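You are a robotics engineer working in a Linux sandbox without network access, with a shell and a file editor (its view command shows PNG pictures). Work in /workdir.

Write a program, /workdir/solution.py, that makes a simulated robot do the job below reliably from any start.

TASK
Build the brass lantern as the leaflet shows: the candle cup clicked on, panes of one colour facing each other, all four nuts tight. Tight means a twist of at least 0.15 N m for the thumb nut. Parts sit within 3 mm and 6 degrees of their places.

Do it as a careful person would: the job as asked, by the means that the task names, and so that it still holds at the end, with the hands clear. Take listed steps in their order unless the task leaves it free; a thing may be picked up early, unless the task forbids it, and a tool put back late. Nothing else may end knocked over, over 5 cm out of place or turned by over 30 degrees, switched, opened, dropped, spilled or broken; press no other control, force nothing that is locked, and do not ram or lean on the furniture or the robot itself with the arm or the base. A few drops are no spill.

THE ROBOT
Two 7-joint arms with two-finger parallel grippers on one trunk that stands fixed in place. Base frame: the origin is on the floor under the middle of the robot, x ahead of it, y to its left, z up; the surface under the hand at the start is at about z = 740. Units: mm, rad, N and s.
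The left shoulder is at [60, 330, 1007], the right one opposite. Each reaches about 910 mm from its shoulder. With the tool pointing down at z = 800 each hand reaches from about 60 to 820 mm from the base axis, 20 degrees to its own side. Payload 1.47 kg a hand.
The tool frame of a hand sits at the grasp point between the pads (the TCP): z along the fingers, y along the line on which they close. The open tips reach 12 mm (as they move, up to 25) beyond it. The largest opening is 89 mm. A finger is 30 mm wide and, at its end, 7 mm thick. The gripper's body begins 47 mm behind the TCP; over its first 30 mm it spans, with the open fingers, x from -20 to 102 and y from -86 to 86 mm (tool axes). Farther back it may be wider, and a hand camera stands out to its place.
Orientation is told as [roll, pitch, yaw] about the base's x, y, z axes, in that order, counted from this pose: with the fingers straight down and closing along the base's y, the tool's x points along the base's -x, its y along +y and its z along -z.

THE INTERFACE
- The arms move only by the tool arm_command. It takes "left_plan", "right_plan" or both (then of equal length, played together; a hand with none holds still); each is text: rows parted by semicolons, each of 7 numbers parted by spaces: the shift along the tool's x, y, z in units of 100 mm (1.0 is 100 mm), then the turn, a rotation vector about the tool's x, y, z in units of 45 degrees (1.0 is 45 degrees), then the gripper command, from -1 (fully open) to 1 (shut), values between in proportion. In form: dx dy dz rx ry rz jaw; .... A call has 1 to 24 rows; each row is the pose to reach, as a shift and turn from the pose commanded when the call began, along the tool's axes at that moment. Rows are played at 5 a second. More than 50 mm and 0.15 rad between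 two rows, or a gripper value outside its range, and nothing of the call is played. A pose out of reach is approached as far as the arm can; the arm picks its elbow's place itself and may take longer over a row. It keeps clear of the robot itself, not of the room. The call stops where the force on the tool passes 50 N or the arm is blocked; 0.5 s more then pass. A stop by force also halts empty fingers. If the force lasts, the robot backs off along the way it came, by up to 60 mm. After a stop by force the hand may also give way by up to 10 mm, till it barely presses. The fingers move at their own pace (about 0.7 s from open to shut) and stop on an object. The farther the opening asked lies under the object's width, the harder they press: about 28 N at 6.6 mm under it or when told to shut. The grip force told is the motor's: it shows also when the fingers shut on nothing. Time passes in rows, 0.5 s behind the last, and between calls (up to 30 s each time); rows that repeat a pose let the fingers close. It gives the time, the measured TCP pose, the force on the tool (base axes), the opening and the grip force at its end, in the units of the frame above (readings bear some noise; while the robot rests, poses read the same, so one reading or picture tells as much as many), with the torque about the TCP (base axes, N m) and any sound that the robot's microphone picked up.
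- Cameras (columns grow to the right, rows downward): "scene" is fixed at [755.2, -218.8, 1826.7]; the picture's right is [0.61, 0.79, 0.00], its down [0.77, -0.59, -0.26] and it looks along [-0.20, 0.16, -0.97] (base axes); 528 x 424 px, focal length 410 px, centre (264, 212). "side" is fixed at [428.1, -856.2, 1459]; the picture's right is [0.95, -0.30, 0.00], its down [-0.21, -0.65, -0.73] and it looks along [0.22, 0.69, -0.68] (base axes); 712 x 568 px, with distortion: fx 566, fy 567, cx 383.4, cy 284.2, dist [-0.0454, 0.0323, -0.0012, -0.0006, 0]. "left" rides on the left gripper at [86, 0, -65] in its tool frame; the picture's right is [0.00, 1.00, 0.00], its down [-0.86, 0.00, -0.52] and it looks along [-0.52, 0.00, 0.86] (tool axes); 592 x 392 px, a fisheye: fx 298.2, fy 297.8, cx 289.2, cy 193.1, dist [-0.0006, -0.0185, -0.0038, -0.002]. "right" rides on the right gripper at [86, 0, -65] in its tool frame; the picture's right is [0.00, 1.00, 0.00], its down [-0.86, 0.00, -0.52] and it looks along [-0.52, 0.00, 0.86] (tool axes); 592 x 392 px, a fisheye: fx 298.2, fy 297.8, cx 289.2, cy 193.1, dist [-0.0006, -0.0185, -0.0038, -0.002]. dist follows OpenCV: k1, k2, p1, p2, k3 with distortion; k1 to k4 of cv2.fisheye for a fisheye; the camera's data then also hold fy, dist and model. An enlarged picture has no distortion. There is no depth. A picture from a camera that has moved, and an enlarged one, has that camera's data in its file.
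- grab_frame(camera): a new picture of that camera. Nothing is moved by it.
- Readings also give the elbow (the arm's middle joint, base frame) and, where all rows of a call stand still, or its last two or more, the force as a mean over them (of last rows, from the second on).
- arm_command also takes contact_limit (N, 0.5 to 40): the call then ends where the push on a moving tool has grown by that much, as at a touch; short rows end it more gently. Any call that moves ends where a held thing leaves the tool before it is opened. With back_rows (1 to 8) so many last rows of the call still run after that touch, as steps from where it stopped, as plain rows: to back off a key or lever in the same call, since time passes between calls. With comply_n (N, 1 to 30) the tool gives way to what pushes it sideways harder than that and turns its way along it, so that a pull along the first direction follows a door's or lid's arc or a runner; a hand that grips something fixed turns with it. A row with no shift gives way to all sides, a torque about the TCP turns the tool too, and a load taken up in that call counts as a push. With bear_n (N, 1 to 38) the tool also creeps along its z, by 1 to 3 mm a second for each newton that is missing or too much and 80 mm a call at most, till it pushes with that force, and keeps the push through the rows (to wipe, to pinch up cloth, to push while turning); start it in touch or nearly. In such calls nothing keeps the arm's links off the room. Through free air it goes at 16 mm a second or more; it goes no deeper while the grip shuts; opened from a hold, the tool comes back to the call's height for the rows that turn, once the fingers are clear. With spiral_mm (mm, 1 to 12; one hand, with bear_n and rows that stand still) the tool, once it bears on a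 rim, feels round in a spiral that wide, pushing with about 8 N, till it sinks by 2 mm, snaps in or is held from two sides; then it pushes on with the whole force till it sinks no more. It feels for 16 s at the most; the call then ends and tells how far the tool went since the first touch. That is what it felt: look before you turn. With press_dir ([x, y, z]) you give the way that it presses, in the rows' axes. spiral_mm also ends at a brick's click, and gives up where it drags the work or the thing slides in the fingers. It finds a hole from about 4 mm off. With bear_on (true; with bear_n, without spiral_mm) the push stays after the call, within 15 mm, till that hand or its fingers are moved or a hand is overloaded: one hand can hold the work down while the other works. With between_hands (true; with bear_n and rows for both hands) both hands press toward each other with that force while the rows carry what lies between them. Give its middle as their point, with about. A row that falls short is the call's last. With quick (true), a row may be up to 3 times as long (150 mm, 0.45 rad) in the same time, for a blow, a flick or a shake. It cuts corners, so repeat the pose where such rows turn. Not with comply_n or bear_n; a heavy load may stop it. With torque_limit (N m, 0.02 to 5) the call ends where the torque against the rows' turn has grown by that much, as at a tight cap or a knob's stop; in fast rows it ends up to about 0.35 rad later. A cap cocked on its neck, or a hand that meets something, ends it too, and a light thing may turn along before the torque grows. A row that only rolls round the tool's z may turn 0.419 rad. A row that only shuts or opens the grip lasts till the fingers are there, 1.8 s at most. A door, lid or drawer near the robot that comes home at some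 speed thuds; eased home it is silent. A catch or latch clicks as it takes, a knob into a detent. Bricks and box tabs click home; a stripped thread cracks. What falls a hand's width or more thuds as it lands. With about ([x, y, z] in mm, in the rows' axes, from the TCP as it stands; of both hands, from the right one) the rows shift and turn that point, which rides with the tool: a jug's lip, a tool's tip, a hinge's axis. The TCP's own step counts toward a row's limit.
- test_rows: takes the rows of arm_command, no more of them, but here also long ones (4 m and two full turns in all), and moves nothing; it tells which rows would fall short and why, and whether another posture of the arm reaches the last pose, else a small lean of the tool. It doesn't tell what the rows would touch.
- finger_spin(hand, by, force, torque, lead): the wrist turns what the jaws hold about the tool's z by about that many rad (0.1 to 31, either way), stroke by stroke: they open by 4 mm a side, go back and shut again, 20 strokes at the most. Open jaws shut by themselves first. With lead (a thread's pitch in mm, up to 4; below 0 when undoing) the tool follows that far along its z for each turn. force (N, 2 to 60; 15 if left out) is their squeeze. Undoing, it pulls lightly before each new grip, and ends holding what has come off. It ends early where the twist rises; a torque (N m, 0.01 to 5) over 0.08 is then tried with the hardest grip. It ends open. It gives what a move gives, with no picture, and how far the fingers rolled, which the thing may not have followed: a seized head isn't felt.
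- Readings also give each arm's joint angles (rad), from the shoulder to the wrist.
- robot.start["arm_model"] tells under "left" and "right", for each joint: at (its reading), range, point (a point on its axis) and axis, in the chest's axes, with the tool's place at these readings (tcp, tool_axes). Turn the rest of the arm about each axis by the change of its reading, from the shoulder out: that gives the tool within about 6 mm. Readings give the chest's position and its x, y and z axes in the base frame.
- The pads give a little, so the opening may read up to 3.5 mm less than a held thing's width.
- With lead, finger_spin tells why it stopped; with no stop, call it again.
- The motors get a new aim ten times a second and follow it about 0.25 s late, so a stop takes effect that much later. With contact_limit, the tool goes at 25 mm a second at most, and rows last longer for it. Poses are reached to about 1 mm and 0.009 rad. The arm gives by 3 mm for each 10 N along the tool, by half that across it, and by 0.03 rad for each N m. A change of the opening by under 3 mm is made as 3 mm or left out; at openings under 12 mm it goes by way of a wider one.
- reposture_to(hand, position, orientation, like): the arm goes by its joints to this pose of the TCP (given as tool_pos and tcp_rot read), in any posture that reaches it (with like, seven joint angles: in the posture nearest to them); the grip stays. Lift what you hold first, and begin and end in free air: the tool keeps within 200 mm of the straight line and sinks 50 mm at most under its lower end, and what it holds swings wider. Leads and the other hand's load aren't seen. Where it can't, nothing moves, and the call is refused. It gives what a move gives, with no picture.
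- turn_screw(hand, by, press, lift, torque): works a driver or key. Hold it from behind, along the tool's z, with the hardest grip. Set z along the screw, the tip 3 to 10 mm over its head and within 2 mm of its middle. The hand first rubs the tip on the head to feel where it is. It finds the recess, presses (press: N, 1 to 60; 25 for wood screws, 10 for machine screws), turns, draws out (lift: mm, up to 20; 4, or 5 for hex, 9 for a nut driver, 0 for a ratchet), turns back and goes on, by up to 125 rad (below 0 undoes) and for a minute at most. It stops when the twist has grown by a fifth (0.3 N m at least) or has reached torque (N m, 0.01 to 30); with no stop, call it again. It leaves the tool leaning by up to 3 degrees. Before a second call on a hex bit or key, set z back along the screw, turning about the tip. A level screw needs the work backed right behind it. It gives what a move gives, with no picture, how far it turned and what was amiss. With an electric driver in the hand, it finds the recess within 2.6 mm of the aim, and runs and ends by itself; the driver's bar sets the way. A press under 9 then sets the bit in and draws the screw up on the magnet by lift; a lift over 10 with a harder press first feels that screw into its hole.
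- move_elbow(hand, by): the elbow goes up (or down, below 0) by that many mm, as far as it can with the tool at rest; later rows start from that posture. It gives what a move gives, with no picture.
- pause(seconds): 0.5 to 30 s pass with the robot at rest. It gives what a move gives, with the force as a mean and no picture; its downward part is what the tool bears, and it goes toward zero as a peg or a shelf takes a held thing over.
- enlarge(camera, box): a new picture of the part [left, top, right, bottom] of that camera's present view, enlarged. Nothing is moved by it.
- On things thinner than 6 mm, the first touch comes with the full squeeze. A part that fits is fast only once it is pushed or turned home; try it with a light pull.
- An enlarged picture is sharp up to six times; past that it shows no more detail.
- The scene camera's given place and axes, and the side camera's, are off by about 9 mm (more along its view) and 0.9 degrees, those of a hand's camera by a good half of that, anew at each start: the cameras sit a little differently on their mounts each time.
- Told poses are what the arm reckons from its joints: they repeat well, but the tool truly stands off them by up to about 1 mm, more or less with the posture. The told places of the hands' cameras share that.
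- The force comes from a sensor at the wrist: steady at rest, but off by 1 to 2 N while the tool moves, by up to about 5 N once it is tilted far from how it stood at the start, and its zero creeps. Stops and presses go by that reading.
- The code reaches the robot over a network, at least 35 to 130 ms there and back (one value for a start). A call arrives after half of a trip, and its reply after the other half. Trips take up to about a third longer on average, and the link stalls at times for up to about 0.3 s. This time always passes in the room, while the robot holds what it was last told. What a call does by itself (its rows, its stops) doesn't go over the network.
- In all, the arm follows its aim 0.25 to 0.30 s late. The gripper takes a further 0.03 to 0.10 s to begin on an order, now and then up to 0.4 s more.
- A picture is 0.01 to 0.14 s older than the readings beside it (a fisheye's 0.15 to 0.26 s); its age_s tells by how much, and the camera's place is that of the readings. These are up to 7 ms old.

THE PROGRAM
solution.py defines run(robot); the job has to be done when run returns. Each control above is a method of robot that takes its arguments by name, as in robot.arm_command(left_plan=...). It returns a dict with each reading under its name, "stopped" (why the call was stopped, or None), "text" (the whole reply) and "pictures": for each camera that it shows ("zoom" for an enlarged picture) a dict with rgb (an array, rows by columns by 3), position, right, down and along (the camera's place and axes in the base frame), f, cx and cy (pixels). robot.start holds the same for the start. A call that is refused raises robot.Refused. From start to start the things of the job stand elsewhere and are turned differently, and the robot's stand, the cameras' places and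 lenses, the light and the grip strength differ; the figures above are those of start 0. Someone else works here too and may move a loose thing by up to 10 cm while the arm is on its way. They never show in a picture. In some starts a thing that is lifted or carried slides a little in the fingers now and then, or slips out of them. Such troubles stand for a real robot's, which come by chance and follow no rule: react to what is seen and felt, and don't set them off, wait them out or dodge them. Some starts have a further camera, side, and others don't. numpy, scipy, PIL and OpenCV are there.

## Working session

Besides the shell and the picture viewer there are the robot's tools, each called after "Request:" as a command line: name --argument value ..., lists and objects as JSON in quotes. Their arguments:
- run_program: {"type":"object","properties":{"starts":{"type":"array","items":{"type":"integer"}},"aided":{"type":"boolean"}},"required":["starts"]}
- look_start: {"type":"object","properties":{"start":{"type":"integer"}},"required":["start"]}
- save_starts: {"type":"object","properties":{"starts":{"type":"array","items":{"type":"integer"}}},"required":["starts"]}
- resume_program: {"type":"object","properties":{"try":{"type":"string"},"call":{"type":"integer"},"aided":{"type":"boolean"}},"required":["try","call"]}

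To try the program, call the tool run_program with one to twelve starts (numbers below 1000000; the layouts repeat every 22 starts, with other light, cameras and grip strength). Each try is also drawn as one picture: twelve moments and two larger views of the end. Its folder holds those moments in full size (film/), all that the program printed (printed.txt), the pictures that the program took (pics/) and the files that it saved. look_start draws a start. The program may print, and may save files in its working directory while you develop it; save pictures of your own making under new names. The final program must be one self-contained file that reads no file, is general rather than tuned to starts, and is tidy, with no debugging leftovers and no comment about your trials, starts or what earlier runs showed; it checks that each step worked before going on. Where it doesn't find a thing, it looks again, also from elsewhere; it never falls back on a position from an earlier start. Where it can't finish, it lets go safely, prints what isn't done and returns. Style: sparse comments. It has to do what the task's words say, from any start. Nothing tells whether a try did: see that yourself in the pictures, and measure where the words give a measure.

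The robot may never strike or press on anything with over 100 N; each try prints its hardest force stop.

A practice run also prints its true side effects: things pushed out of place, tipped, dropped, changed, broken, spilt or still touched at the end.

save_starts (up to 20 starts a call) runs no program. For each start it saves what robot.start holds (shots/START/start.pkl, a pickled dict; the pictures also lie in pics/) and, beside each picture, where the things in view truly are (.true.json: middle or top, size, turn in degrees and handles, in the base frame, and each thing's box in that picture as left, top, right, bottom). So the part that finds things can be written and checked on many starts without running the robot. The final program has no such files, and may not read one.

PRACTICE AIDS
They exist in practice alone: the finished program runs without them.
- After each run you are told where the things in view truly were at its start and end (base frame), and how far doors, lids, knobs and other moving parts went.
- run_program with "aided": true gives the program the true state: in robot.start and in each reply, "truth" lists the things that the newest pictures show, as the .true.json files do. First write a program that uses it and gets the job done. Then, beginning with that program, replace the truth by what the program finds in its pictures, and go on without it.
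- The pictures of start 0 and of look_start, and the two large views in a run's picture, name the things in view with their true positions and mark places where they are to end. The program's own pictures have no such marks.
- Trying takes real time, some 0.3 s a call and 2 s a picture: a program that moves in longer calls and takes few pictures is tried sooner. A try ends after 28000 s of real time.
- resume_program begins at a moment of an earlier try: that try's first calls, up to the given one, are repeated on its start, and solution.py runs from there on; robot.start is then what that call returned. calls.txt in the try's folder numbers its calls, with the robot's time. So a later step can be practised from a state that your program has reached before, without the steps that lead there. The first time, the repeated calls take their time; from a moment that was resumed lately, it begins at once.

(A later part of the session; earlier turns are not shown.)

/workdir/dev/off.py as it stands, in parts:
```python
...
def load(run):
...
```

```bash
cd /workdir; cat dev/build.sh dev/dbg.py dev/trace.py dev/e5.py dev/e9.py dev/e11.py dev/fast.py dev/inject.py
```

```text
#!/bin/bash
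cd /workdir; if [ -n "$1" ]; then cat src/*.py dev/dbg.py dev/trace.py dev/$1.py > solution.py; else cat src/*.py > solution.py; fi; python3 -m py_compile solution.py && wc -l solution.py

# ---- development hooks
import pickle as _pk, time as _tm, json as _js
_LOG=open('log.txt','w',buffering=1); _T0=_tm.time()
def log(*a): print(*a,file=_LOG)
def r1(v,n=1): return np.round(np.asarray(v,float),n).tolist()
def pstr(T): return '%s R%s'%(r1(T[:3,3]),r1(rotvec(T)/DEG))
_call=Hand.call
NCALL=[0]
def _logged(self,control,**k):
    r=_call(self,control,**k); NCALL[0]+=1
    if control in('enlarge','grab_frame'):
        return r
    extra={a:b for a,b in k.items() if not a.endswith('_plan') and a!='hand'}
    n=k.get(self.name+'_plan','').count(';')+1
    tail=[l[:16] if 'as was asked' in l and k.get('contact_limit') else l[:400] for l in r['text'].split('\n') if not l.startswith(('time','left_','right_','chest','left joints','right joints','truth','stops so far'))]
    log('  #%d %.0fs/%.0f %s %s n%d %s -> %s F%s T%s op%s/%s q%s %s'%(NCALL[0],r.get('time',0),_tm.time()-_T0,self.name[0],control[:5],n,extra or '',r1(self.read('tool_pos')),r1(self.read('force')),r1(self.read('torque'),2),self.opening,self.read('gripper_force'),r1(self.read('joint angles')),tail or ''))
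    return r
Hand.call=_logged
def draw(view,items,others=(),name=None):
    im=view.rgb[...,::-1].copy()
    for k,(shape,pose) in enumerate(items):
        e=Edges(view,shape,pose,[o for o in others if o[0] is not shape],500)
        for u in e.pixels: cv2.circle(im,(int(u[0]*16),int(u[1]*16)),10,[(0,255,0),(255,0,255),(0,255,255)][k%3],-1,cv2.LINE_AA,4)
    if name: cv2.imwrite('d%03d_%s.jpg'%(NCALL[0],name),im,[1,92])
    return im
def truth(readings,name): return [t for t in readings['truth'] if t['name']==name]
def tpose(t): return shift(*t['centre'][:2],t['foot_top_z'][0])@turn(Z,t['yaw']*DEG)
_play=Hand.play
def _pl(self,poses,**k):
    r=_play(self,poses,**k); m=self.pose; g=poses[-1]
    _LOG.seek(_LOG.tell()-1); log(' e%s%s'%(r1(m[:3,3]-g[:3,3]),r1(rotvec(m@inv(g))/DEG,2))); return r
Hand.play=_pl

# ---- tracing
import traceback as _tb
_refine=Fit.refine
LASTFIT=[]
def _ref(self,*a,**k):
    r=_refine(self,*a,**k); LASTFIT.append(self); del LASTFIT[:-40]; return r
Fit.refine=_ref
_pic=Hand.picture
VIEWS=[]; PICLOG=open('views.txt','w',buffering=1)
def _p(self,*a,**k):
    v=_pic(self,*a,**k); v.n=NCALL[0]; VIEWS.append(v); del VIEWS[:-3]; print(NCALL[0],self.name,self.opening,file=PICLOG); return v
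Hand.picture=_p
def _wrap(cls,name,after):
    f=getattr(cls,name)
    def g(self,*a,**k):
        t=_tm.time(); before=after(self,'pre',a,None)
        try: r=f(self,*a,**k)
        except Mishap as e:
            log('  !!',name,e); after(self,'fail',a,before); raise
        after(self,'post',a,(before,r,_tm.time()-t)); return r
    setattr(cls,name,g)
def tnear(b,part):
    tt=[t for t in b.readings.get('truth',[]) if KIND.get(t['name'])==part.kind]
    if not tt: return ''
    t=min(tt,key=lambda t:norm(t['centre']-part.middle)); return 'truth d%s yaw %s tilt %s z%s'%(r1(part.middle-t['centre']),t['yaw'],t['tilt'],t['foot_top_z'])
KIND={'lantern foot':'foot','short candle':'candle','corner post':'post','pierced panel':'panel','orange pane':'pane','blue pane':'pane','domed roof':'roof','candle cup':'cup'}
def listing(b):
    for p in b.parts:
        if p.seat is None: log('    P',p.kind,p.colour,'propped'*p.propped,r1(p.middle),'%.2f'%p.score,'tilt %.0f'%(np.arccos(np.clip(p.pose[2,2],-1,1))/DEG),tnear(b,p))
    log('    missing',[(s.kind,s.colour,b.lacking(s.kind,s.colour)) for s in b.missing()])
def _sight(b,when,a,x):
    hand,part=a[:2]
    if when=='pre': return part.pose
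    log('  sight',part.kind,pstr(part.pose),'scores',[round(float(f.score),2) for f in LASTFIT[-(4 if part.kind=='nut' else 1):]],tnear(b,part))
    draw(VIEWS[-1],[(part.shape,part.pose)],[(p.shape,p.pose) for p in b.parts if p is not part],part.kind)
_wrap(Builder,'sight',_sight)
def _lant(b,when,a,x):
    if when=='pre': return b.foot.pose
    f=LASTFIT[-1]; loads=[(h.load.shape,h.load.pose) for h in b.hands if h.load]
    log('  lantern',pstr(f.pose),'score %.2f'%f.score,'step',r1(f.step[:3]),r1(f.step[3:]/DEG,2),tnear(b,b.foot))
    it=[(f.shape,f.pose)]
    if f.score<0.45:
      for k,v in enumerate(a[0]): draw(v,it,it+loads,'lantern%d'%k)
_wrap(Builder,'lantern_in',_lant)
def _load(b,when,a,x):
    views,hand=a
    if when=='pre': return hand.in_hand
    f=max(LASTFIT[-2:],key=lambda f:f.score+0.05*(f is LASTFIT[-2])); log('  load score',[round(float(f.score),2) for f in LASTFIT[-2:]],'step',r1(f.step[:3],2),r1(f.step[3:]/DEG,2),'doubt',r1(f.doubt[:3],2),r1(f.doubt[3:]/DEG,2))
    for k,v in enumerate(views): draw(v,[(f.shape,f.pose)],[],'load%d'%k)
_wrap(Builder,'sight_load',_load)
def _conf(b,when,a,x):
    hand,part,seat=a
    if when=='pre': return
    fs=[f for f in LASTFIT if f.shape is part.shape and f.views and f.views[-1] is VIEWS[-1]]
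    if not fs: return
    f=max(fs,key=lambda f:f.score)
    log('  confirm',part.kind,[round(float(f.score),2) for f in fs[:8]],'best %.2f'%f.score,pstr(inv(b.foot.pose@seat)@f.pose),'n',[len(e.index) for e,_ in f.edges(500)],tnear(b,part))
    for k,v in enumerate(f.views): draw(v,[(f.shape,f.pose)],f.others,'confirm%d'%k)
_wrap(Builder,'confirm',_conf)
def _res(name):
    def h(b,when,a,x):
        if when=='post': log('  %s ->'%name,x[1] if name!='take' else (x[1][0].name,pstr(x[1][0].in_hand)),'%.1fs'%x[2])
    return h
def _meas(b,when,a,x):
    if when!='post': return
    part=a[0].load; tt=b.readings.get('truth',[])
    f=[t for t in tt if KIND.get(t['name'])=='foot']; p=[t for t in tt if KIND.get(t['name'])==part.kind]
    if f and p:
        t=min(p,key=lambda t:norm(t['centre']-part.middle)); d=(part.middle-b.foot.middle)-(np.array(t['centre'])-f[0]['centre'])
        log('  RELERR',part.kind,r1(d@np.array([unit(a[0].pose[:3,0]*[1,1,0]),unit(a[0].pose[:3,1]*[1,1,0]),Z]).T),'tilt',t['tilt'],'est %.1f'%(np.arccos(min(part.pose[2,2],1))/DEG))
_wrap(Builder,'measure',_meas)
def _rack(b,when,a,x):
    if when=='pre': return
    f=LASTFIT[-1]; log('  rack score %.2f'%f.score,'step',r1(f.step[:3]),r1(f.step[3:]/DEG,2),'doubt',r1(f.doubt[:3],2))
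_wrap(Builder,'sight_rack',_rack)
for _n in ('feel','take','screw_down','thread','lower','shove','set_aside','close_in'): _wrap(Builder,_n,_res(_n))
def _ho(b,when,a,x):
    log('HANDOVER',when,NCALL[0],a[0].kind,[h.name for h in a[2]],r1(a[0].middle),tnear(b,a[0]))
_wrap(Builder,'hand_over',_ho)
def _sh(b,when,a,x):
    log('SHOVE',when,NCALL[0],a[0].kind,r1(a[0].middle),tnear(b,a[0]))
_wrap(Builder,'shove',_sh)
def _insp(b,when,a,x):
    if when=='pre': return [(p.kind,'p'*p.propped,round(float(p.score),2)) for p in a[0]]
    if when=='post':
        log('  inspect',r1(a[0][0].middle,0),[(*w,round(float(p.score),2),'t%.0f'%(np.arccos(np.clip(p.pose[2,2],-1,1))/DEG)) for w,p in zip(x[0],a[0])],tnear(b,a[0][0]))
        p=max(a[0],key=lambda p:p.score); cv2.imwrite('d%03d_inspect.jpg'%NCALL[0],np.hstack([cv2.resize(draw(v,[(p.shape,p.pose)]),(400,400)) for v in VIEWS]))
_wrap(Builder,'inspect',_insp)
def _reg(b,when,a,x):
    if when=='pre': save(b,'reg%d'%NCALL[0],[v.n for v in a[0].views])
    else: log('  register',when,x and '%.1fs'%x[2]); listing(b)
_wrap(Builder,'register',_reg)
def _rec(b,when,a,x):
    if when=='pre':
        log('MISHAP',NCALL[0],'try',b.tries,a[0]); print('mishap',NCALL[0],'%.0fs'%b.readings.get('time',0),a[0]); MISHAP[:]=[a[0]]; save(b,'m%d'%NCALL[0])
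MISHAP=[]
_wrap(Builder,'recover',_rec)
def _pers(b,when,a,x):
    if when=='pre': log('STEP',len(b.built),a[0].__name__,a[1:3]); save(b,'%s%d'%(a[0].__name__[:3],len(b.built)))
_wrap(Builder,'persist',_pers)
_plan=plan
def plan(hand,part,*a,**k):
    t=_tm.time(); r=_plan(hand,part,*a,**k)
    log('  plan',hand.name,part.kind,r1(part.middle),r and ('cost %.2f'%r[0],pstr(r[1].pose),r[1].opening,'pick',r1(hand.posture(part.pose@r[1].pose),2),r1((part.pose@r[1].pose)[:3,2],2),'place',r1(hand.posture(r[2]@r[1].pose),2),r1((r[2]@r[1].pose)[:3,2],2)),'%.1fs'%(_tm.time()-t)); return r
def _enc(b,v):
    if isinstance(v,Part): return ('PART',b.parts.index(v) if v in b.parts else None)
    if isinstance(v,Grasp): return ('GRASP',tuple(v))
    return v
def _dec(b,v):
    if isinstance(v,tuple) and len(v)==2 and isinstance(v[0],str):
        if v[0]=='PART': return None if v[1] is None else b.parts[v[1]]
        if v[0]=='GRASP': return Grasp(*v[1])
    return v
def save(b,tag,extra=None):
    st={'parts':[{k:v for k,v in p.__dict__.items() if k!='shape'} for p in b.parts],'n':NCALL[0],'extra':extra,'truth':b.readings.get('truth'),
        'readings':{k:v for k,v in b.readings.items() if k!='pictures'},'mishap':MISHAP and (str(MISHAP[0]),_enc(b,MISHAP[0].part)),
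        'more':{k:_enc(b,v) for k,v in b.__dict__.items() if k not in('parts','hands','readings','robot','refuted') and not callable(v)},
        'hands':[{k:_enc(b,v) for k,v in h.__dict__.items() if k not in('robot','readings')} for h in b.hands]}
    for h in st['hands']: h['camera']=dict(h['camera'],rgb=h['camera']['rgb'].shape)
    _pk.dump(st,open('st_%s.pkl'%tag,'wb')); log('=== saved',tag,'call',NCALL[0],'time',b.readings.get('time'),'real %.0f'%(_tm.time()-_T0),'cpu %.0f rss %d'%(_tm.process_time(),__import__('resource').getrusage(0).ru_maxrss/1024))
def restore(robot,f):
    st=_pk.load(open('/workdir/runs/'+f,'rb')); b=Builder.__new__(Builder); b.robot=robot; b.readings=dict(st['readings']); b.parts=[]
    if robot: b.readings.update(robot.start)
    b.refuted=[]
    for d in st['parts']: p=Part(d['kind'],d['colour']); p.__dict__.update({k:v for k,v in d.items() if k!='home'}); b.parts.append(p)
    b.hands=[]
    for d in st['hands']:
        if 'lens' in d: d['camera']=d.pop('lens'); d['lenses']=[LENS]
        h=Hand.__new__(Hand); h.drift=1.0; h.tare=0.0; h.__dict__.update({k:_dec(b,v) for k,v in d.items()}); h.robot=robot; h.readings=b.readings; b.hands.append(h)
        h.camera=dict(h.camera,rgb=np.zeros(h.camera['rgb'],np.uint8))
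    NCALL[0]=st['n']; b.__dict__.update({k:_dec(b,v) for k,v in st['more'].items()})
    global ST; ST=st
    for p,d in zip(b.parts,st['parts']):
        if 'propped' not in d: p.propped=False
        if 'fast' not in d: p.fast=p.seat is not None
    if st['mishap']: MISHAP[:]=[Mishap(st['mishap'][0],_dec(b,st['mishap'][1]))]
    return b
_run=run
def run(robot):
    try: _run(robot)
    except Exception as e:
        log(_tb.format_exc()); print(_tb.format_exc()[-500:])
exec(open('/workdir/dev/fast.py').read())
exec(open('/workdir/dev/inject.py').read())
import os
RNG=np.random.default_rng(int(os.getcwd().split('start')[-1])+1000)
CHANCE=dict(cup=.6,candle=.6,post=.3,panel=.35,pane=.35,roof=.6,nut=.35)
_pi=Builder.put_in; SEEN=set()
def _pd(self,part,seats):
    key=len(self.undone)
    if key not in SEEN:
        SEEN.add(key)
        if RNG.random()<CHANCE[part.kind]: DROP[0]=int(RNG.integers(1,18)); log('DROP planned',part.kind,DROP[0])
    try: return _pi(self,part,seats)
    finally: DROP[0]=None
Builder.put_in=_pd
_ms=Builder.measure
def _m2(self,hand): DROP[0]=None; return _ms(self,hand)
Builder.measure=_m2
_w=Builder.recover
def _quiet(self,m):
    import io,contextlib
    with contextlib.redirect_stdout(io.StringIO()): return _w(self,m)
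Builder.recover=_quiet
_ps=Builder.persist
def _p2(self,*a):
    k=self.undone and self.undone[0].kind
    try: return _ps(self,*a)
    finally:
        if self.tries: print(k,'tries',self.tries,'call',NCALL[0],end='; ')
Builder.persist=_p2
_run=run
def run(robot):
    try: _run(robot)
    except Exception as e:
        log(_tb.format_exc()); print(_tb.format_exc()[-500:])
exec(open('/workdir/dev/fast.py').read())
exec(open('/workdir/dev/inject.py').read())
import os
RNG=np.random.default_rng(int(os.getcwd().split('start')[-1])+1000)
CHANCE=dict(cup=0,candle=0,post=0,panel=.5,pane=.5,roof=0,nut=0)
_pi=Builder.put_in; SEEN=set()
def _pd(self,part,seats):
    key=len(self.undone)
    if key not in SEEN:
        SEEN.add(key)
        if RNG.random()<CHANCE[part.kind]: DROP[0]=int(RNG.integers(2,13)); log('DROP planned',part.kind,DROP[0])
    try: return _pi(self,part,seats)
    finally: DROP[0]=None
Builder.put_in=_pd
_ms=Builder.measure
def _m2(self,hand): DROP[0]=None; return _ms(self,hand)
Builder.measure=_m2
_w=Builder.recover
def _quiet(self,m):
    import io,contextlib
    with contextlib.redirect_stdout(io.StringIO()): return _w(self,m)
Builder.recover=_quiet
_ps=Builder.persist
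def _p2(self,*a):
    k=self.undone and self.undone[0].kind
    try: return _ps(self,*a)
    finally:
        if self.tries: print(k,'tries',self.tries,'call',NCALL[0],end='; ')
Builder.persist=_p2
_ud=Builder.undone.fget
Builder.undone=property(lambda s:[x for x in _ud(s) if x.kind not in('roof','nut')])
Builder.secure_nuts=lambda s:None
_run=run
def run(robot):
    try: _run(robot)
    except Exception as e:
        log(_tb.format_exc()); print(_tb.format_exc()[-500:])

def _quick(self,hand,seat):
    hand.load.fake=True; hand.load,hand.width=None,hand.grasp.opening; return True
Builder.screw_down=_quick
_home=Part.home.fget
Part.home=property(lambda s:(s.seat is not None and getattr(s,'fake',False)) or _home(s))

# ---- injected drops (development only)
_rows=Hand.rows
DROP=[None]
def _rw(self,poses):
    r=_rows(self,poses)
    if DROP[0] is not None and self.load:
        rows=r[self.name+'_plan'].split(';'); k=DROP[0]
        if k<len(rows):
            j=np.clip(1-2*(self.grasp.width+14)/WIDEST,-1,1)
            rows=rows[:k+4]; rows+=rows[-1:]*(k+4-len(rows)); n=len(rows)
            poses[:]=[poses[min(i,len(poses)-1)] for i in range(n)]
            rows=[' '.join(x.split()[:6]+['%.5f'%j]) if i>=k else x for i,x in enumerate(rows)]
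            r={self.name+'_plan':';'.join(rows)}; DROP[0]=None; self.dropped=True
        else: DROP[0]-=len(rows)
    return r
Hand.rows=_rw
_play2=Hand.play
def _pl2(self,poses,**k):
    poses=list(poses); self.dropped=False; r=_play2(self,poses,**k)
    if self.dropped:
        log('  INJECTED drop of',self.load.kind,r1(self.pose[:3,3])); self.grip(0); return 'the held thing left the tool'
    return r
Hand.play=_pl2
```

```bash
cd /workdir; cat dev/off.py dev/t45.py dev/t48.py dev/t34.py dev/lg.py dev/ed.py; ls runs | tail -30; df -h /workdir | tail -1
```

```text
import glob,os,time,pickle,sys
src=''.join(open(f).read() for f in sorted(glob.glob('/workdir/src/*.py')))
os.chdir('/workdir/v')
exec(compile(src,'/workdir/v/all.py','exec')); open('/workdir/v/all.py','w').write(src)
exec(open('/workdir/dev/dbg0.py').read())
KIND={'lantern foot':'foot','short candle':'candle','corner post':'post','pierced panel':'panel','orange pane':'pane','blue pane':'pane','domed roof':'roof','candle cup':'cup'}
def load(run):
    pics,tr=pickle.load(open(f'/workdir/runs/{run}/survey.pkl','rb'))
    T={}
    for t in tr: T[(t['name'],*t['centre'])]=t
    f=f'/workdir/runs/{run}/mount.pkl'
    if not os.path.exists(f):
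        m={}
        for h in pics:
            t0=time.time(); m[h]=calibrate([View(p,np.eye(4)) for p in pics[h]]); print(run,h,pstr(m[h]),round(time.time()-t0,1),'s')
        pickle.dump(m,open(f,'wb'))
    m=pickle.load(open(f,'rb'))
    return {h:[View(p,m[h]) for p in pics[h]] for h in pics},list(T.values())
RUNS=[os.path.basename(os.path.dirname(f)) for f in sorted(glob.glob('/workdir/runs/*/survey.pkl'))]
def rect(v,F,ra,rb,res,grid=10):
    A,B=np.meshgrid(np.arange(ra[0],ra[1],res),np.arange(rb[1],rb[0],-res))
    u=v.project(apply(F,np.dstack([A,B,0*A]))).astype(np.float32)
    im=cv2.remap(v.rgb[...,::-1].copy(),u[...,0],u[...,1],cv2.INTER_CUBIC); o=im.copy()
    for x in np.arange(np.ceil(ra[0]/grid)*grid,ra[1],grid):
        c=int(round((x-ra[0])/res)); cv2.line(o,(c,0),(c,9999),(0,255,0))
        if round(x/grid)%2==0:
            for q in(im,o): cv2.putText(q,'%g'%x,(c+1,10),0,.35,(255,255,255))
    for y in np.arange(np.ceil(rb[0]/grid)*grid,rb[1],grid):
        c=int(round((rb[1]-y)/res)); cv2.line(o,(0,c),(9999,c),(0,255,0))
        if round(y/grid)%2==0:
            for q in(im,o): cv2.putText(q,'%g'%y,(1,c-1),0,.35,(255,255,255))
    return cv2.addWeighted(im,.8,o,.2,0)
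def tile(ims,cols,out):
    H=max(i.shape[0] for i in ims);W=max(i.shape[1] for i in ims)
    o=np.zeros((H*((len(ims)+cols-1)//cols),W*cols,3),np.uint8)
    for k,i in enumerate(ims): o[k//cols*H:k//cols*H+i.shape[0],k%cols*W:k%cols*W+i.shape[1]]=i
    cv2.imwrite(out,o)
import json
class Stub: pass
_tr=open('/workdir/dev/trace.py').read(); import pickle as _pk; NCALL=[0]; MISHAP=[]
exec(_tr[_tr.index('def _enc'):])
def state(run,tag): return restore(None,f'{run}/st_{tag}.pkl')
def picfile(run,n):
    fs=[f for f in sorted(glob.glob(f'/workdir/runs/{run}/pics/*.png'),key=lambda f:int(f.split('/')[-1].split('_')[0])) if '/000_' not in f]
    rows=[l.split() for l in open(f'/workdir/runs/{run}/views.txt')]
    return {int(r[0]):(f,r[1],float(r[2])) for r,f in zip(rows[::-1],fs[::-1])}[n]
def pic(run,n,b):
    f,name,opening=picfile(run,n); d=json.load(open(f[:-3]+'json')); d['rgb']=cv2.imread(f)[...,::-1].copy()
    for k in('position','right','down','along','dist'):
        if k in d: d[k]=np.array(d[k])
    hand=b.hands[name=='right']; v=View(d,hand.lens,hand.mount,opening,hand.table); v.n=n
    return v
def draw2(view,items,size=None,others=()):
    im=view.rgb[...,::-1].copy()
    for k,(shape,pose) in enumerate(items):
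        for u in Edges(view,shape,pose,others,500).pixels: cv2.circle(im,(int(u[0]*16),int(u[1]*16)),10,[(0,255,0),(255,0,255)][k%2],-1,cv2.LINE_AA,4)
    return cv2.resize(im,(size,size*im.shape[0]//im.shape[1]),interpolation=cv2.INTER_AREA) if size else im
exec(open('/workdir/dev/off.py').read())
import re
def shares(part,views,others):
    ins,outs=[],[]
    for v in views:
        brass=colours(v.image(0),v.table)[part.colour]
        own=v.silhouette(part.shape,part.pose)
        hid=np.any([v.silhouette(p.shape,p.pose) for p in others if p.colour==part.colour and norm(p.middle-part.middle)<p.shape.radius+60]+[v.silhouette(*v.fingers[0])],0)
        sc=v.focal[0]/norm(v.eye-part.middle)
        d=cv2.distanceTransform((~own).astype(np.uint8),cv2.DIST_L2,5)/sc
        ring=(d>1)&(d<4)&~hid
        ins.append(brass[own&~hid].mean() if (own&~hid).any() else 0); outs.append(brass[ring].mean() if ring.any() else 0)
    return np.mean(ins),np.mean(outs)
out=[]
for run in sys.argv[2:]:
    L=open(f'/workdir/runs/{run}/log.txt').read().split('\n'); ns=[int(l.split()[0]) for l in open(f'/workdir/runs/{run}/views.txt')]
    try: b=state(run,[os.path.basename(f)[3:-4] for f in glob.glob(f'/workdir/runs/{run}/st_*0.pkl') if re.search(r'st_(sec|<la|fet)0',f)][0])
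    except Exception as e: print(run,e); continue
    known=[p for p in b.parts if p.kind in LOOKALIKES]
    cup=[t for t in (ST['truth'] or []) if t['name']=='candle cup']
    b.parts=[p for p in b.parts if p.kind not in LOOKALIKES]
    n=0;cnt=0
    for l in L:
        m=re.match(r'  #(\d+)',l)
        if m: n=int(m[1])
        if l.startswith('STEP') or cnt>=8: break
        if l.startswith('  inspect') and ("'cup'" in l or "'nut'" in l):
            cnt+=1
            mid=np.array(eval(l[10:l.index(']')+1])); k=ns.index(n+1); vs=[pic(run,x,b) for x in ns[k-2:k+1]]
            res=[];rec=[]
            for kind in LOOKALIKES:
                p=Part(kind,'brass'); p.pose=frame(mid)@resting(p,0,0); p.pose=frame(mid-p.middle)@p.pose
                b.refit(p,vs,(2.5,1.5,1,0.6),0); i,o=shares(p,vs,b.parts); t=p.tint(vs,b.parts)
                res.append('%s %.2f t%.2f in %.2f out %.2f tilt %3.0f'%(kind,p.score,t,i,o,np.arccos(np.clip(p.pose[2,2],-1,1))/DEG)); rec.append((p.pose,p.score,t,i,o))
            lab=[q.kind for q in known if norm(q.middle-mid)<12]
            print(run[:3],run[9:],n,mid.astype(int),lab,' | '.join(res),flush=True); out.append((run,ns[k-2:k+1],mid,lab,rec))
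pickle.dump(out,open(sys.argv[1],'wb'))
import re,glob,sys
for f in sorted(glob.glob('/workdir/runs/%s*/log.txt'%sys.argv[1])):
    L=open(f).read().split('\n')
    for i,l in enumerate(L):
        if l.startswith('  sight pan'):
            nxt=[]
            for x in L[i+1:i+16]:
                if x.startswith(('MISHAP','  take','  sight','  plan')): break
                nxt.append(x)
            fe=[x for x in nxt if x.startswith('  feel')]
            if len(fe)==2:
                pl=[x for x in L[max(0,i-14):i] if x.startswith('  plan') and 'cost' in x and ' left ' in x]
                k=[j for j,x in enumerate(nxt) if x.startswith('  feel')][1]
                ops=[re.search(r'-> (\[.*?\]).*op([\d.]+)',x).groups() for x in nxt[k-1:k+3] if x.startswith('  #')]
                ok='MISS' if any('missed' in x for x in nxt) else 'ok'
                print(f.split('/')[3][-2:],re.search(r'#(\d+)',nxt[0])[1],ok,l[8:13],l[l.index('truth'):],'feel %.1f'%float(fe[1].split()[2]),[(o[0].split(',')[2][:-1],o[1]) for o in ops], pl and re.search(r"'(\[.*?R\[.*?\])', (\d+)",pl[-1]).groups())
exec(open('/workdir/dev/off.py').read())
for run in sys.argv[1:]:
    out=[]
    for k in range(19):
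        try: b=state(run,'fit%d'%k)
        except FileNotFoundError: continue
        for p in b.built:
            if p.kind=='nut': p.rise=0
            p.fast=True
        if not b.undone: continue
        b.tries=0; b.search=lambda v:None; res=[]
        for part in b.candidates()[:4]:
            if part.seat is not None: continue
            step=next(s for s in b.due if s.colour==part.colour); seats=seats_of(step); gap=PANEL_GAP*(part.kind=='panel'); base=b.foot.pose@shift(z=gap)
            ways=[plan(h,part,[base@s for s in seats],(OVER_RODS-seats[0][2,3]-gap,),b.parts,allowed=from_above if part.kind=='nut' else lambda poses:poses[:,2,2]<-0.7) for h in b.hands]
            c=min([w[0] for w in ways if w],default=None)
            if c is None and part.kind=='nut':
                for g in filter(None,b.havens(part,b.hands)):
                    ws=[plan(h,part,[a for a,_ in g],(28,),b.parts,extra=[c for _,c in g]) for h in b.hands]
                    c=min([w[0] for w in ws if w],default=None); res.append('h'); break
            res.append('X' if c is None else '%.1f'%c)
            if c is not None: break
        out.append(step.kind[:4]+':'+'/'.join(res))
    print(run,' '.join(out),flush=True)
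import sys,re
run,a,b=sys.argv[1],int(sys.argv[2]),int(sys.argv[3]); kind=sys.argv[4]; full=len(sys.argv)>5
n=0
for l in open(f'/workdir/runs/{run}/log.txt'):
    m=re.match(r'  #(\d+)',l)
    if m: n=int(m[1])
    if not a<=n<=b: continue
    l=l.rstrip().replace(', ',',')
    if m:
        if full: print(re.sub(r' q\[.*?\]| T\[.*?\]| e\[.*$','',l)[:200])
    elif l.startswith('    P'):
        if f'P {kind} ' in l and (full or 'prop' in l or not re.search(r'tilt [0-4] ',l)): print(l[:150])
    elif re.match(r'MISHAP|  INJ|  sight|  confirm|  take|  set_aside|  shove',l) or (full and not l.startswith(('===','  plan'))): print(l[:175])
def sub(p,*pairs):
    p='/workdir/'+p; s=open(p).read()
    for a,b in pairs:
        assert s.count(a)==1,(p,a,s.count(a))
        s=s.replace(a,b)
    open(p,'w').write(s)
def between(p,a,b,new):
    p='/workdir/'+p; s=open(p).read(); i=s.index(a); j=s.index(b,i) if b else len(s)
    open(p,'w').write(s[:i]+new+s[j:])
019_start22
019_start23
019_start24
019_start25
019_start26
019_start35
019_start36
019_start39
020_start44
020_start45
020_start46
020_start47
020_start48
020_start49
020_start50
020_start51
021_start52
021_start53
021_start54
022_start45
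022_start53
023_start66
023_start67
023_start68
023_start69
023_start70
023_start71
023_start72
023_start73
024_start0
/dev/vda        252G  7.2G   74G   9% /
```

```bash
cd /workdir; grep -h "MISHAP" runs/0{19,20,21,22,23}*/log.txt | sed -E 's/MISHAP [0-9]+ try [0-9]+ //' | sed -E 's/[0-9]+/N/g' | sort | uniq -c | sort -rn | head -50
```

```text
     42 the panel had to be pushed free
     30 the panel can't be gripped or pushed
     29 the fingers missed the panel
     22 the panel slipped out of the fingers
     20 the pane slipped out of the fingers
     19 no cup is to be found
     18 the panel met something on its way down
     11 the fingers met something beside the pane
     10 the lantern is not where it was
      8 the left hand was stopped: stopped in row N (left hand): the force on the tool passed its limit at N N (the readings are from after the stop); the commanded pose is now the measured one
      8 the fingers met something beside the panel
      7 the post slipped out of the fingers
      7 the pane had to be pushed free
      7 the left hand was stopped: fell short
      7 the fingers missed the cup
      6 the right hand was stopped: fell short
      6 the panel can't be gripped
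      5 the right hand was stopped: stopped in row N (right hand): the force on the tool passed its limit at N N (the readings are from after the stop); the commanded pose is now the measured one
      5 the pane met something on its way down
      5 the nut slipped out of the fingers
      5 the fingers missed the pane
      5 the fingers met something beside the cup
      5 the cup slipped out of the fingers
      5 the candle can't be gripped or pushed
      4 the panel is not where it was
      4 the nut didn't go in
      4 the candle slipped out of the fingers
      4 the candle had to be pushed free
      3 the panel is not seen in the fingers
      3 the cup is not where it was
      3 test
      2 the candle is not where it was
      1 the roof slipped out of the fingers
      1 the roof is not where it was
      1 the rack is not where it was
      1 the post is not where it was
      1 the panel is not home
      1 the pane can't be gripped
      1 the nut is not where it was
      1 the fingers missed the nut
      1 the fingers met something beside the candle
      1 the cup didn't go in
      1 the cup can't be gripped or pushedgrep: runs/021*/log.txt: No such file or directory
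```

```bash
cd /workdir; python3 dev/t48.py 023; cat dev/t44.py dev/t43.py
```

```text
66 305 ok panel truth d[-0.4, -1.2, -0.4] yaw -103.0 tilt 101 z[739.0, 756.0] feel 3.9 [(' 772.5', '51.8'), (' 774.3', '51.8'), (' 774.3', '36.0')] ('[0.2, -30.1, 18.0] R[-87.4, -25.1, 25.1]', '52')
66 320 ok panel truth d[-0.6, -0.3, -0.5] yaw -180.0 tilt 90 z[740.0, 743.0] feel 4.4 [(' 766.5', '51.8'), (' 768.5', '51.8'), (' 768.6', '36.0')] ('[-27.8, -29.5, 18.0] R[-89.0, -15.7, 15.7]', '52')
66 634 MISS panel truth d[-0.2, 0.3, 0.1] yaw -4.0 tilt 106 z[739.0, 753.0] feel 6.4 [(' 773.3', '51.8'), (' 775.6', '51.8'), (' 775.6', '0.0')] ('[-29.2, -29.5, 18.0] R[20.5, 116.4, 116.4]', '44')
66 668 MISS panel truth d[0.6, -0.9, 0.5] yaw -4.0 tilt 106 z[739.0, 753.0] feel 7.1 [(' 773.6', '51.8'), (' 775.1', '51.8'), (' 775.6', '0.0')] ('[-29.2, -29.5, 18.0] R[20.5, 116.4, 116.4]', '52')
66 701 MISS panel truth d[-0.4, -0.8, -0.2] yaw -3.0 tilt 104 z[739.0, 752.0] feel 5.6 [(' 772.5', '51.8'), (' 774.6', '51.8'), (' 774.3', '0.0')] ('[-29.2, -29.5, 18.0] R[-89.0, 15.7, -15.7]', '44')
67 307 ok panel truth d[0.4, 0.4, 1.2] yaw -56.0 tilt 90 z[740.0, 743.0] feel 4.0 [(' 768.2', '52.0'), (' 770.4', '52.0'), (' 770.4', '36.0')] ('[-40.8, -29.5, 18.0] R[20.5, -116.4, -116.4]', '52')
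67 367 ok pane  truth d[1.1, 0.6, 1.3] yaw -116.0 tilt 90 z[762.0, 765.0] feel 2.9 [(' 779.5', '88.8'), (' 784.6', '88.8'), (' 785.0', '72.5')] ('[29.9, -23.6, 36.0] R[-89.0, 15.7, -15.7]', '88')
67 394 ok pane  truth d[0.0, -1.2, 1.4] yaw -144.0 tilt 90 z[762.0, 765.0] feel -0.5 [(' 776.1', '87.5'), (' 781.6', '87.5'), (' 782.7', '72.5')] ('[29.9, -23.6, 36.0] R[20.5, 116.4, 116.4]', '88')
67 459 MISS pane  truth d[1.1, -1.3, 2.2] yaw -98.0 tilt 110 z[748.0, 778.0] feel 10.2 [(' 786.8', '88.8'), (' 791.8', '88.8'), (' 793.4', '0.0')] ('[-42.9, 23.6, 36.0] R[89.0, -15.7, -15.7]', '88')
67 485 ok pane  truth d[1.1, 0.6, 0.0] yaw -100.0 tilt 90 z[762.0, 765.0] feel -0.2 [(' 775.4', '88.0'), (' 780.7', '88.0'), (' 780.8', '72.5')] ('[29.9, -23.6, 36.0] R[-89.0, 15.7, -15.7]', '88')
69 315 ok panel truth d[-0.2, 0.3, -0.6] yaw -89.0 tilt 90 z[749.0, 752.0] feel 0.2 [(' 771.2', '52.0'), (' 773.2', '52.0'), (' 773.1', '36.0')] ('[-27.8, -29.5, 18.0] R[-89.0, -15.7, 15.7]', '52')
71 427 ok pane  truth d[0.1, 1.7, 1.0] yaw -93.0 tilt 90 z[740.0, 754.0] feel 0.7 [(' 756.0', '88.8'), (' 761.2', '88.8'), (' 761.3', '72.5')] ('[29.9, -23.6, 36.0] R[20.5, 116.4, 116.4]', '88')
72 287 ok panel truth d[1.1, -2.2, 0.7] yaw -93.0 tilt 90 z[749.0, 752.0] feel 0.3 [(' 772.0', '52.0'), (' 773.6', '52.0'), (' 773.7', '36.5')] []
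72 444 MISS pane  truth d[0.3, 1.4, 0.5] yaw -103.0 tilt 75 z[748.0, 774.0] feel 6.7 [(' 784.5', '80.0'), (' 787.1', '80.0'), (' 791.3', '0.0')] ('[31.8, -24.7, 36.0] R[31.3, -109.2, -109.2]', '80')
72 514 MISS pane  truth d[0.8, 1.0, 1.0] yaw -91.0 tilt 90 z[740.0, 754.0] feel 5.5 [(' 768.2', '88.8'), (' 772.8', '88.8'), (' 779.1', '0.0')] ('[29.9, -23.6, 36.0] R[20.5, 116.4, 116.4]', '88')
72 539 MISS pane  truth d[0.9, 1.2, 0.6] yaw -93.0 tilt 90 z[740.0, 754.0] feel 6.0 [(' 768.2', '87.5'), (' 773.3', '87.5'), (' 779.8', '0.0')] ('[29.9, -23.6, 36.0] R[20.5, 116.4, 116.4]', '88')
72 563 ok pane  truth d[0.5, -0.6, 0.8] yaw -93.0 tilt 90 z[740.0, 754.0] feel 0.9 [(' 755.9', '88.0'), (' 761.4', '87.5'), (' 761.3', '72.5')] ('[-29.9, -23.6, 36.0] R[-89.0, -15.7, 15.7]', '88')
exec(open('/workdir/dev/off.py').read())
rng=np.random.default_rng(int(sys.argv[1]))
def settle(b,part):
    T=part.pose
    for z in (740,749,763):
        part.pose=shift(z=z-apply(T,part.shape.corners)[:,2].min())@T
        if sunk(part,b.parts)<0.1 and clearance(part.shape,shift(z=0.5)@part.pose,b.besides(part))>0.5: return True
    part.pose=T
for run in sys.argv[2:]:
  for k in (6,7,9,11):
    try: b=state(run,'fit%d'%k)
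    except FileNotFoundError: continue
    for p in b.built: p.fast=True
    b.tries=0; b.search=lambda v:None; part=b.candidates()[0]; rack=b.loose('rack')[0]
    if part.kind not in SHEETS: continue
    for rep in range(2):
        for _ in range(500):
            if rep==0 and part.kind=='panel': part.pose=rack.pose@shift(rng.choice([-66,0,66])+rng.uniform(-8,8),rng.uniform(-90,90))@resting(part,90,90+rng.uniform(-10,10))
            else: part.pose=rack.pose@shift(*rng.uniform(-110,110,2))@resting(part,90,rng.uniform(0,180))
            if settle(b,part) and (rep or part.kind=='pane' or part.middle[2]<755): break
        t0=time.time(); loc=lambda: r1(apply(inv(rack.pose),part.middle),0); s='%s %d %s %s'%(run[9:],k,part.kind,loc())
        for b.tries in range(5):
            if b.way_aside(part,b.hands,allowed=by_an_end): s+=' END'; break
            if b.way_aside(part,b.hands): s+=' MID'; break
            try: h,first,step=b.way_out(part)
            except Mishap: s+=' STUCK'; break
            part.pose=frame(step)@part.pose; settle(b,part); s+=' > %s%s'%(h.name[0],loc())
        print(s,'%.0fs'%(time.time()-t0),flush=True)
exec(open('/workdir/dev/off.py').read())
rng=np.random.default_rng(1)
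def hands_for(b,part,seats):
    top = b.foot.pose @ tool_pose((*seats[0][:2, 3], OVER_RODS + 2 * part.shape.middle[2] + 10), 0)
    hands = sorted(b.hands, key=lambda hand: -hand.posture(top)[0])
    return hands if hands[1].posture(top)[0] > 15 else hands[:1]
for run in sys.argv[1:]:
  for k in (6,9,11,13):
    try: b=state(run,'fit%d'%k)
    except FileNotFoundError: continue
    for p in b.built: p.fast=True
    b.tries=0; b.search=lambda v:None; part=b.candidates()[0]
    if part.kind not in SHEETS: continue
    step=next(s for s in b.due if s.colour==part.colour); seats=seats_of(step)
    for rep in range(2):
        for _ in range(200):
            pl=np.array([rng.uniform(520,760),rng.uniform(60,420),0]); T=resting(part,90,rng.uniform(0,180))
            for z in (740,749,763):
                part.pose=shift(*pl[:2],z)@T
                if sunk(part,b.parts)<0.1 and clearance(part.shape,shift(z=0.5)@part.pose,b.besides(part))>1: break
            else: continue
            break
        t0=time.time(); hs=hands_for(b,part,seats)
        w=b.way_aside(part,hs,by=[b.other(h) for h in hs],allowed=by_an_end); t1=time.time()
        s='%s %d %s %s takers %s'%(run[9:],k,part.kind,r1(part.middle,0),''.join(h.name[0] for h in hs))
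        if not w:
            w=b.way_aside(part,hs); t2=time.time(); n=len(list(pushes(b.hands,part,b.parts)))
            print(s,'no end grasp %.0fs; other'%(t1-t0),bool(w),'%.0fs pushes'%(t2-t1),n,'%.0fs'%(time.time()-t2),flush=True); continue
        g=w[0]; g.load,g.grasp=part,w[1]; tk=b.other(g)
        ms=meetings(g,tk,b.foot.pose[:2,3]); free=(T for T in ms if b.room(g,T)>25); n=0; o=None
        for T in islice(free,0,120,6):
            n+=1; o=b.offer(g,T,seats)
            if o: break
        if o:
            G=o[0]@o[1].pose
            print(s,g.name[0],pstr(w[1].pose),'try',n,r1(T[:3,3]-b.foot.pose[:3,3],0),'strain %.2f %.2f'%(g.strain(T),tk.strain(G)),pstr(o[1].pose),o[1].opening,'%.0f+%.0fs'%(t1-t0,time.time()-t1),flush=True)
        else: print(s,g.name[0],pstr(w[1].pose),'NO MEETING',len(ms),n,flush=True)
        g.load=None
```

```bash
cd /workdir; ls -lt v/*.pkl | head; python3 - <<'E'
import pickle,glob,numpy as np
for f in sorted(glob.glob('/workdir/v/*.pkl')):
    try: d=pickle.load(open(f,'rb'))
    except Exception as e: continue
    if isinstance(d,list) and d and len(d[0])==5:
        print(f)
        for run,ns,mid,lab,rec in d: print(run[9:],mid.astype(int),lab,' | '.join('%.2f t%.2f in %.2f out %.2f'%r[1:] for r in rec))
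E
```

```text
-rw-r--r-- 1 agent agent 13613 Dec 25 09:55 v/i2.pkl
-rw-r--r-- 1 agent agent 11952 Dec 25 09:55 v/i1.pkl
/workdir/v/i1.pkl
66 [ 530 -258  764] ['cup'] 0.53 t0.99 in 0.96 out 0.00 | 0.44 t0.99 in 0.98 out 0.70
66 [ 623 -551  754] ['nut'] 0.18 t0.36 in 0.32 out 0.00 | 0.63 t0.55 in 0.54 out 0.00
66 [ 797 -394  754] ['nut'] 0.18 t0.43 in 0.43 out 0.01 | 0.57 t0.87 in 0.78 out 0.00
66 [ 548 -536  754] ['nut'] 0.17 t0.35 in 0.41 out 0.04 | 0.55 t0.82 in 0.75 out 0.00
66 [ 634 -332  763] ['nut'] 0.15 t0.21 in 0.29 out 0.02 | 0.56 t0.83 in 0.61 out 0.00
68 [ 560 -130  765] ['cup'] 0.47 t1.00 in 0.96 out 0.00 | 0.35 t0.99 in 0.99 out 0.75
68 [ 566 -407  764] ['nut'] 0.19 t0.46 in 0.46 out 0.06 | 0.55 t0.90 in 0.85 out 0.00
68 [ 720 -309  764] ['nut'] 0.14 t0.50 in 0.52 out 0.01 | 0.49 t0.92 in 0.87 out 0.00
68 [ 616 -235  764] ['nut'] 0.12 t0.49 in 0.53 out 0.02 | 0.43 t0.99 in 0.94 out 0.00
68 [605 244 769] [] 0.15 t0.27 in 0.00 out 0.00 | 0.00 t0.15 in 0.00 out 0.00
68 [ 866 -270  755] ['nut'] 0.21 t0.36 in 0.47 out 0.29 | 0.47 t0.72 in 0.71 out 0.11
70 [ 568 -278  764] ['cup'] 0.48 t0.99 in 0.97 out 0.00 | 0.38 t0.98 in 0.99 out 0.75
70 [ 570 -630  753] ['nut'] 0.21 t0.43 in 0.35 out 0.02 | 0.54 t0.64 in 0.61 out 0.00
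70 [ 593 -537  763] ['nut'] 0.23 t0.51 in 0.52 out 0.03 | 0.57 t0.98 in 0.93 out 0.00
70 [ 725 -383  763] ['nut'] 0.15 t0.55 in 0.50 out 0.04 | 0.43 t0.96 in 0.90 out 0.00
70 [ 605 -387  763] ['nut'] 0.19 t0.46 in 0.50 out 0.06 | 0.38 t0.93 in 0.88 out 0.00
72 [ 557 -424  755] ['nut'] 0.15 t0.37 in 0.41 out 0.01 | 0.50 t0.82 in 0.73 out 0.00
72 [573 -68 766] ['cup'] 0.50 t0.97 in 0.93 out 0.00 | 0.31 t0.97 in 0.99 out 0.84
72 [ 782 -226  758] ['nut'] 0.14 t0.34 in 0.40 out 0.00 | 0.55 t0.79 in 0.68 out 0.00
72 [ 553 -293  765] ['nut'] 0.14 t0.51 in 0.52 out 0.04 | 0.43 t1.00 in 0.95 out 0.00
72 [ 624 -225  765] ['nut'] 0.09 t0.63 in 0.51 out 0.07 | 0.41 t0.97 in 0.92 out 0.00
/workdir/v/i2.pkl
67 [ 544 -155  766] ['cup'] 0.40 t0.97 in 0.92 out 0.00 | 0.42 t0.98 in 0.99 out 0.68
67 [ 675 -496  756] ['nut'] 0.18 t0.40 in 0.35 out 0.00 | 0.51 t0.61 in 0.59 out 0.00
67 [ 529 -343  765] ['nut'] 0.23 t0.43 in 0.41 out 0.19 | 0.38 t0.88 in 0.83 out 0.00
67 [ 568 -512  755] ['nut'] 0.17 t0.37 in 0.41 out 0.01 | 0.44 t0.77 in 0.72 out 0.00
67 [ 546 -265  763] ['nut'] 0.23 t0.51 in 0.43 out 0.15 | 0.31 t0.91 in 0.84 out 0.02
67 [ 546 -265  765] ['nut'] 0.21 t0.43 in 0.43 out 0.14 | 0.40 t0.90 in 0.85 out 0.01
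69 [ 588 -100  763] ['cup'] 0.64 t0.97 in 0.93 out 0.00 | 0.44 t0.96 in 0.98 out 0.73
69 [ 683 -448  753] ['nut'] 0.18 t0.41 in 0.35 out 0.01 | 0.59 t0.60 in 0.60 out 0.00
69 [ 524 -246  763] ['nut'] 0.20 t0.39 in 0.44 out 0.05 | 0.53 t0.89 in 0.82 out 0.00
69 [ 809 -237  754] ['nut'] 0.22 t0.33 in 0.40 out 0.03 | 0.59 t0.79 in 0.71 out 0.00
69 [ 553 -476  754] ['nut'] 0.17 t0.39 in 0.35 out 0.02 | 0.61 t0.76 in 0.64 out 0.00
71 [ 566 -395  767] ['nut'] 0.14 t0.63 in 0.49 out 0.00 | 0.45 t1.00 in 0.96 out 0.00
71 [ 562 -343  767] ['nut'] 0.14 t0.63 in 0.49 out 0.00 | 0.44 t1.00 in 0.96 out 0.00
71 [ 518 -164  764] ['cup'] 0.51 t0.98 in 0.93 out 0.00 | 0.39 t1.00 in 0.99 out 0.66
71 [ 783 -287  754] ['nut'] 0.11 t0.38 in 0.41 out 0.04 | 0.50 t0.74 in 0.73 out 0.00
71 [ 548 -521  754] ['nut'] 0.14 t0.28 in 0.39 out 0.01 | 0.42 t0.78 in 0.70 out 0.00
73 [ 598 -528  755] ['nut'] 0.16 t0.36 in 0.38 out 0.00 | 0.46 t0.65 in 0.62 out 0.00
73 [ 791 -385  755] ['nut'] 0.16 t0.42 in 0.43 out 0.02 | 0.47 t0.86 in 0.77 out 0.00
73 [ 526 -200  765] ['nut'] 0.34 t1.00 in 0.96 out 0.00 | 0.40 t0.99 in 0.98 out 0.81
73 [ 577 -442  764] ['nut'] 0.24 t0.45 in 0.50 out 0.05 | 0.47 t0.98 in 0.91 out 0.00
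73 [ 561 -285  768] [] 0.19 t0.48 in 0.44 out 0.13 | 0.39 t0.94 in 0.89 out 0.00
73 [ 894 -340  760] [] 0.15 t0.81 in 0.86 out 0.58 | 0.11 t0.93 in 0.88 out 0.61
73 [ 544 -277  769] [] 0.22 t0.44 in 0.38 out 0.25 | 0.39 t0.93 in 0.90 out 0.01
73 [ 900 -285  765] [] 0.16 t0.89 in 0.90 out 0.65 | 0.16 t0.84 in 0.80 out 0.61
```

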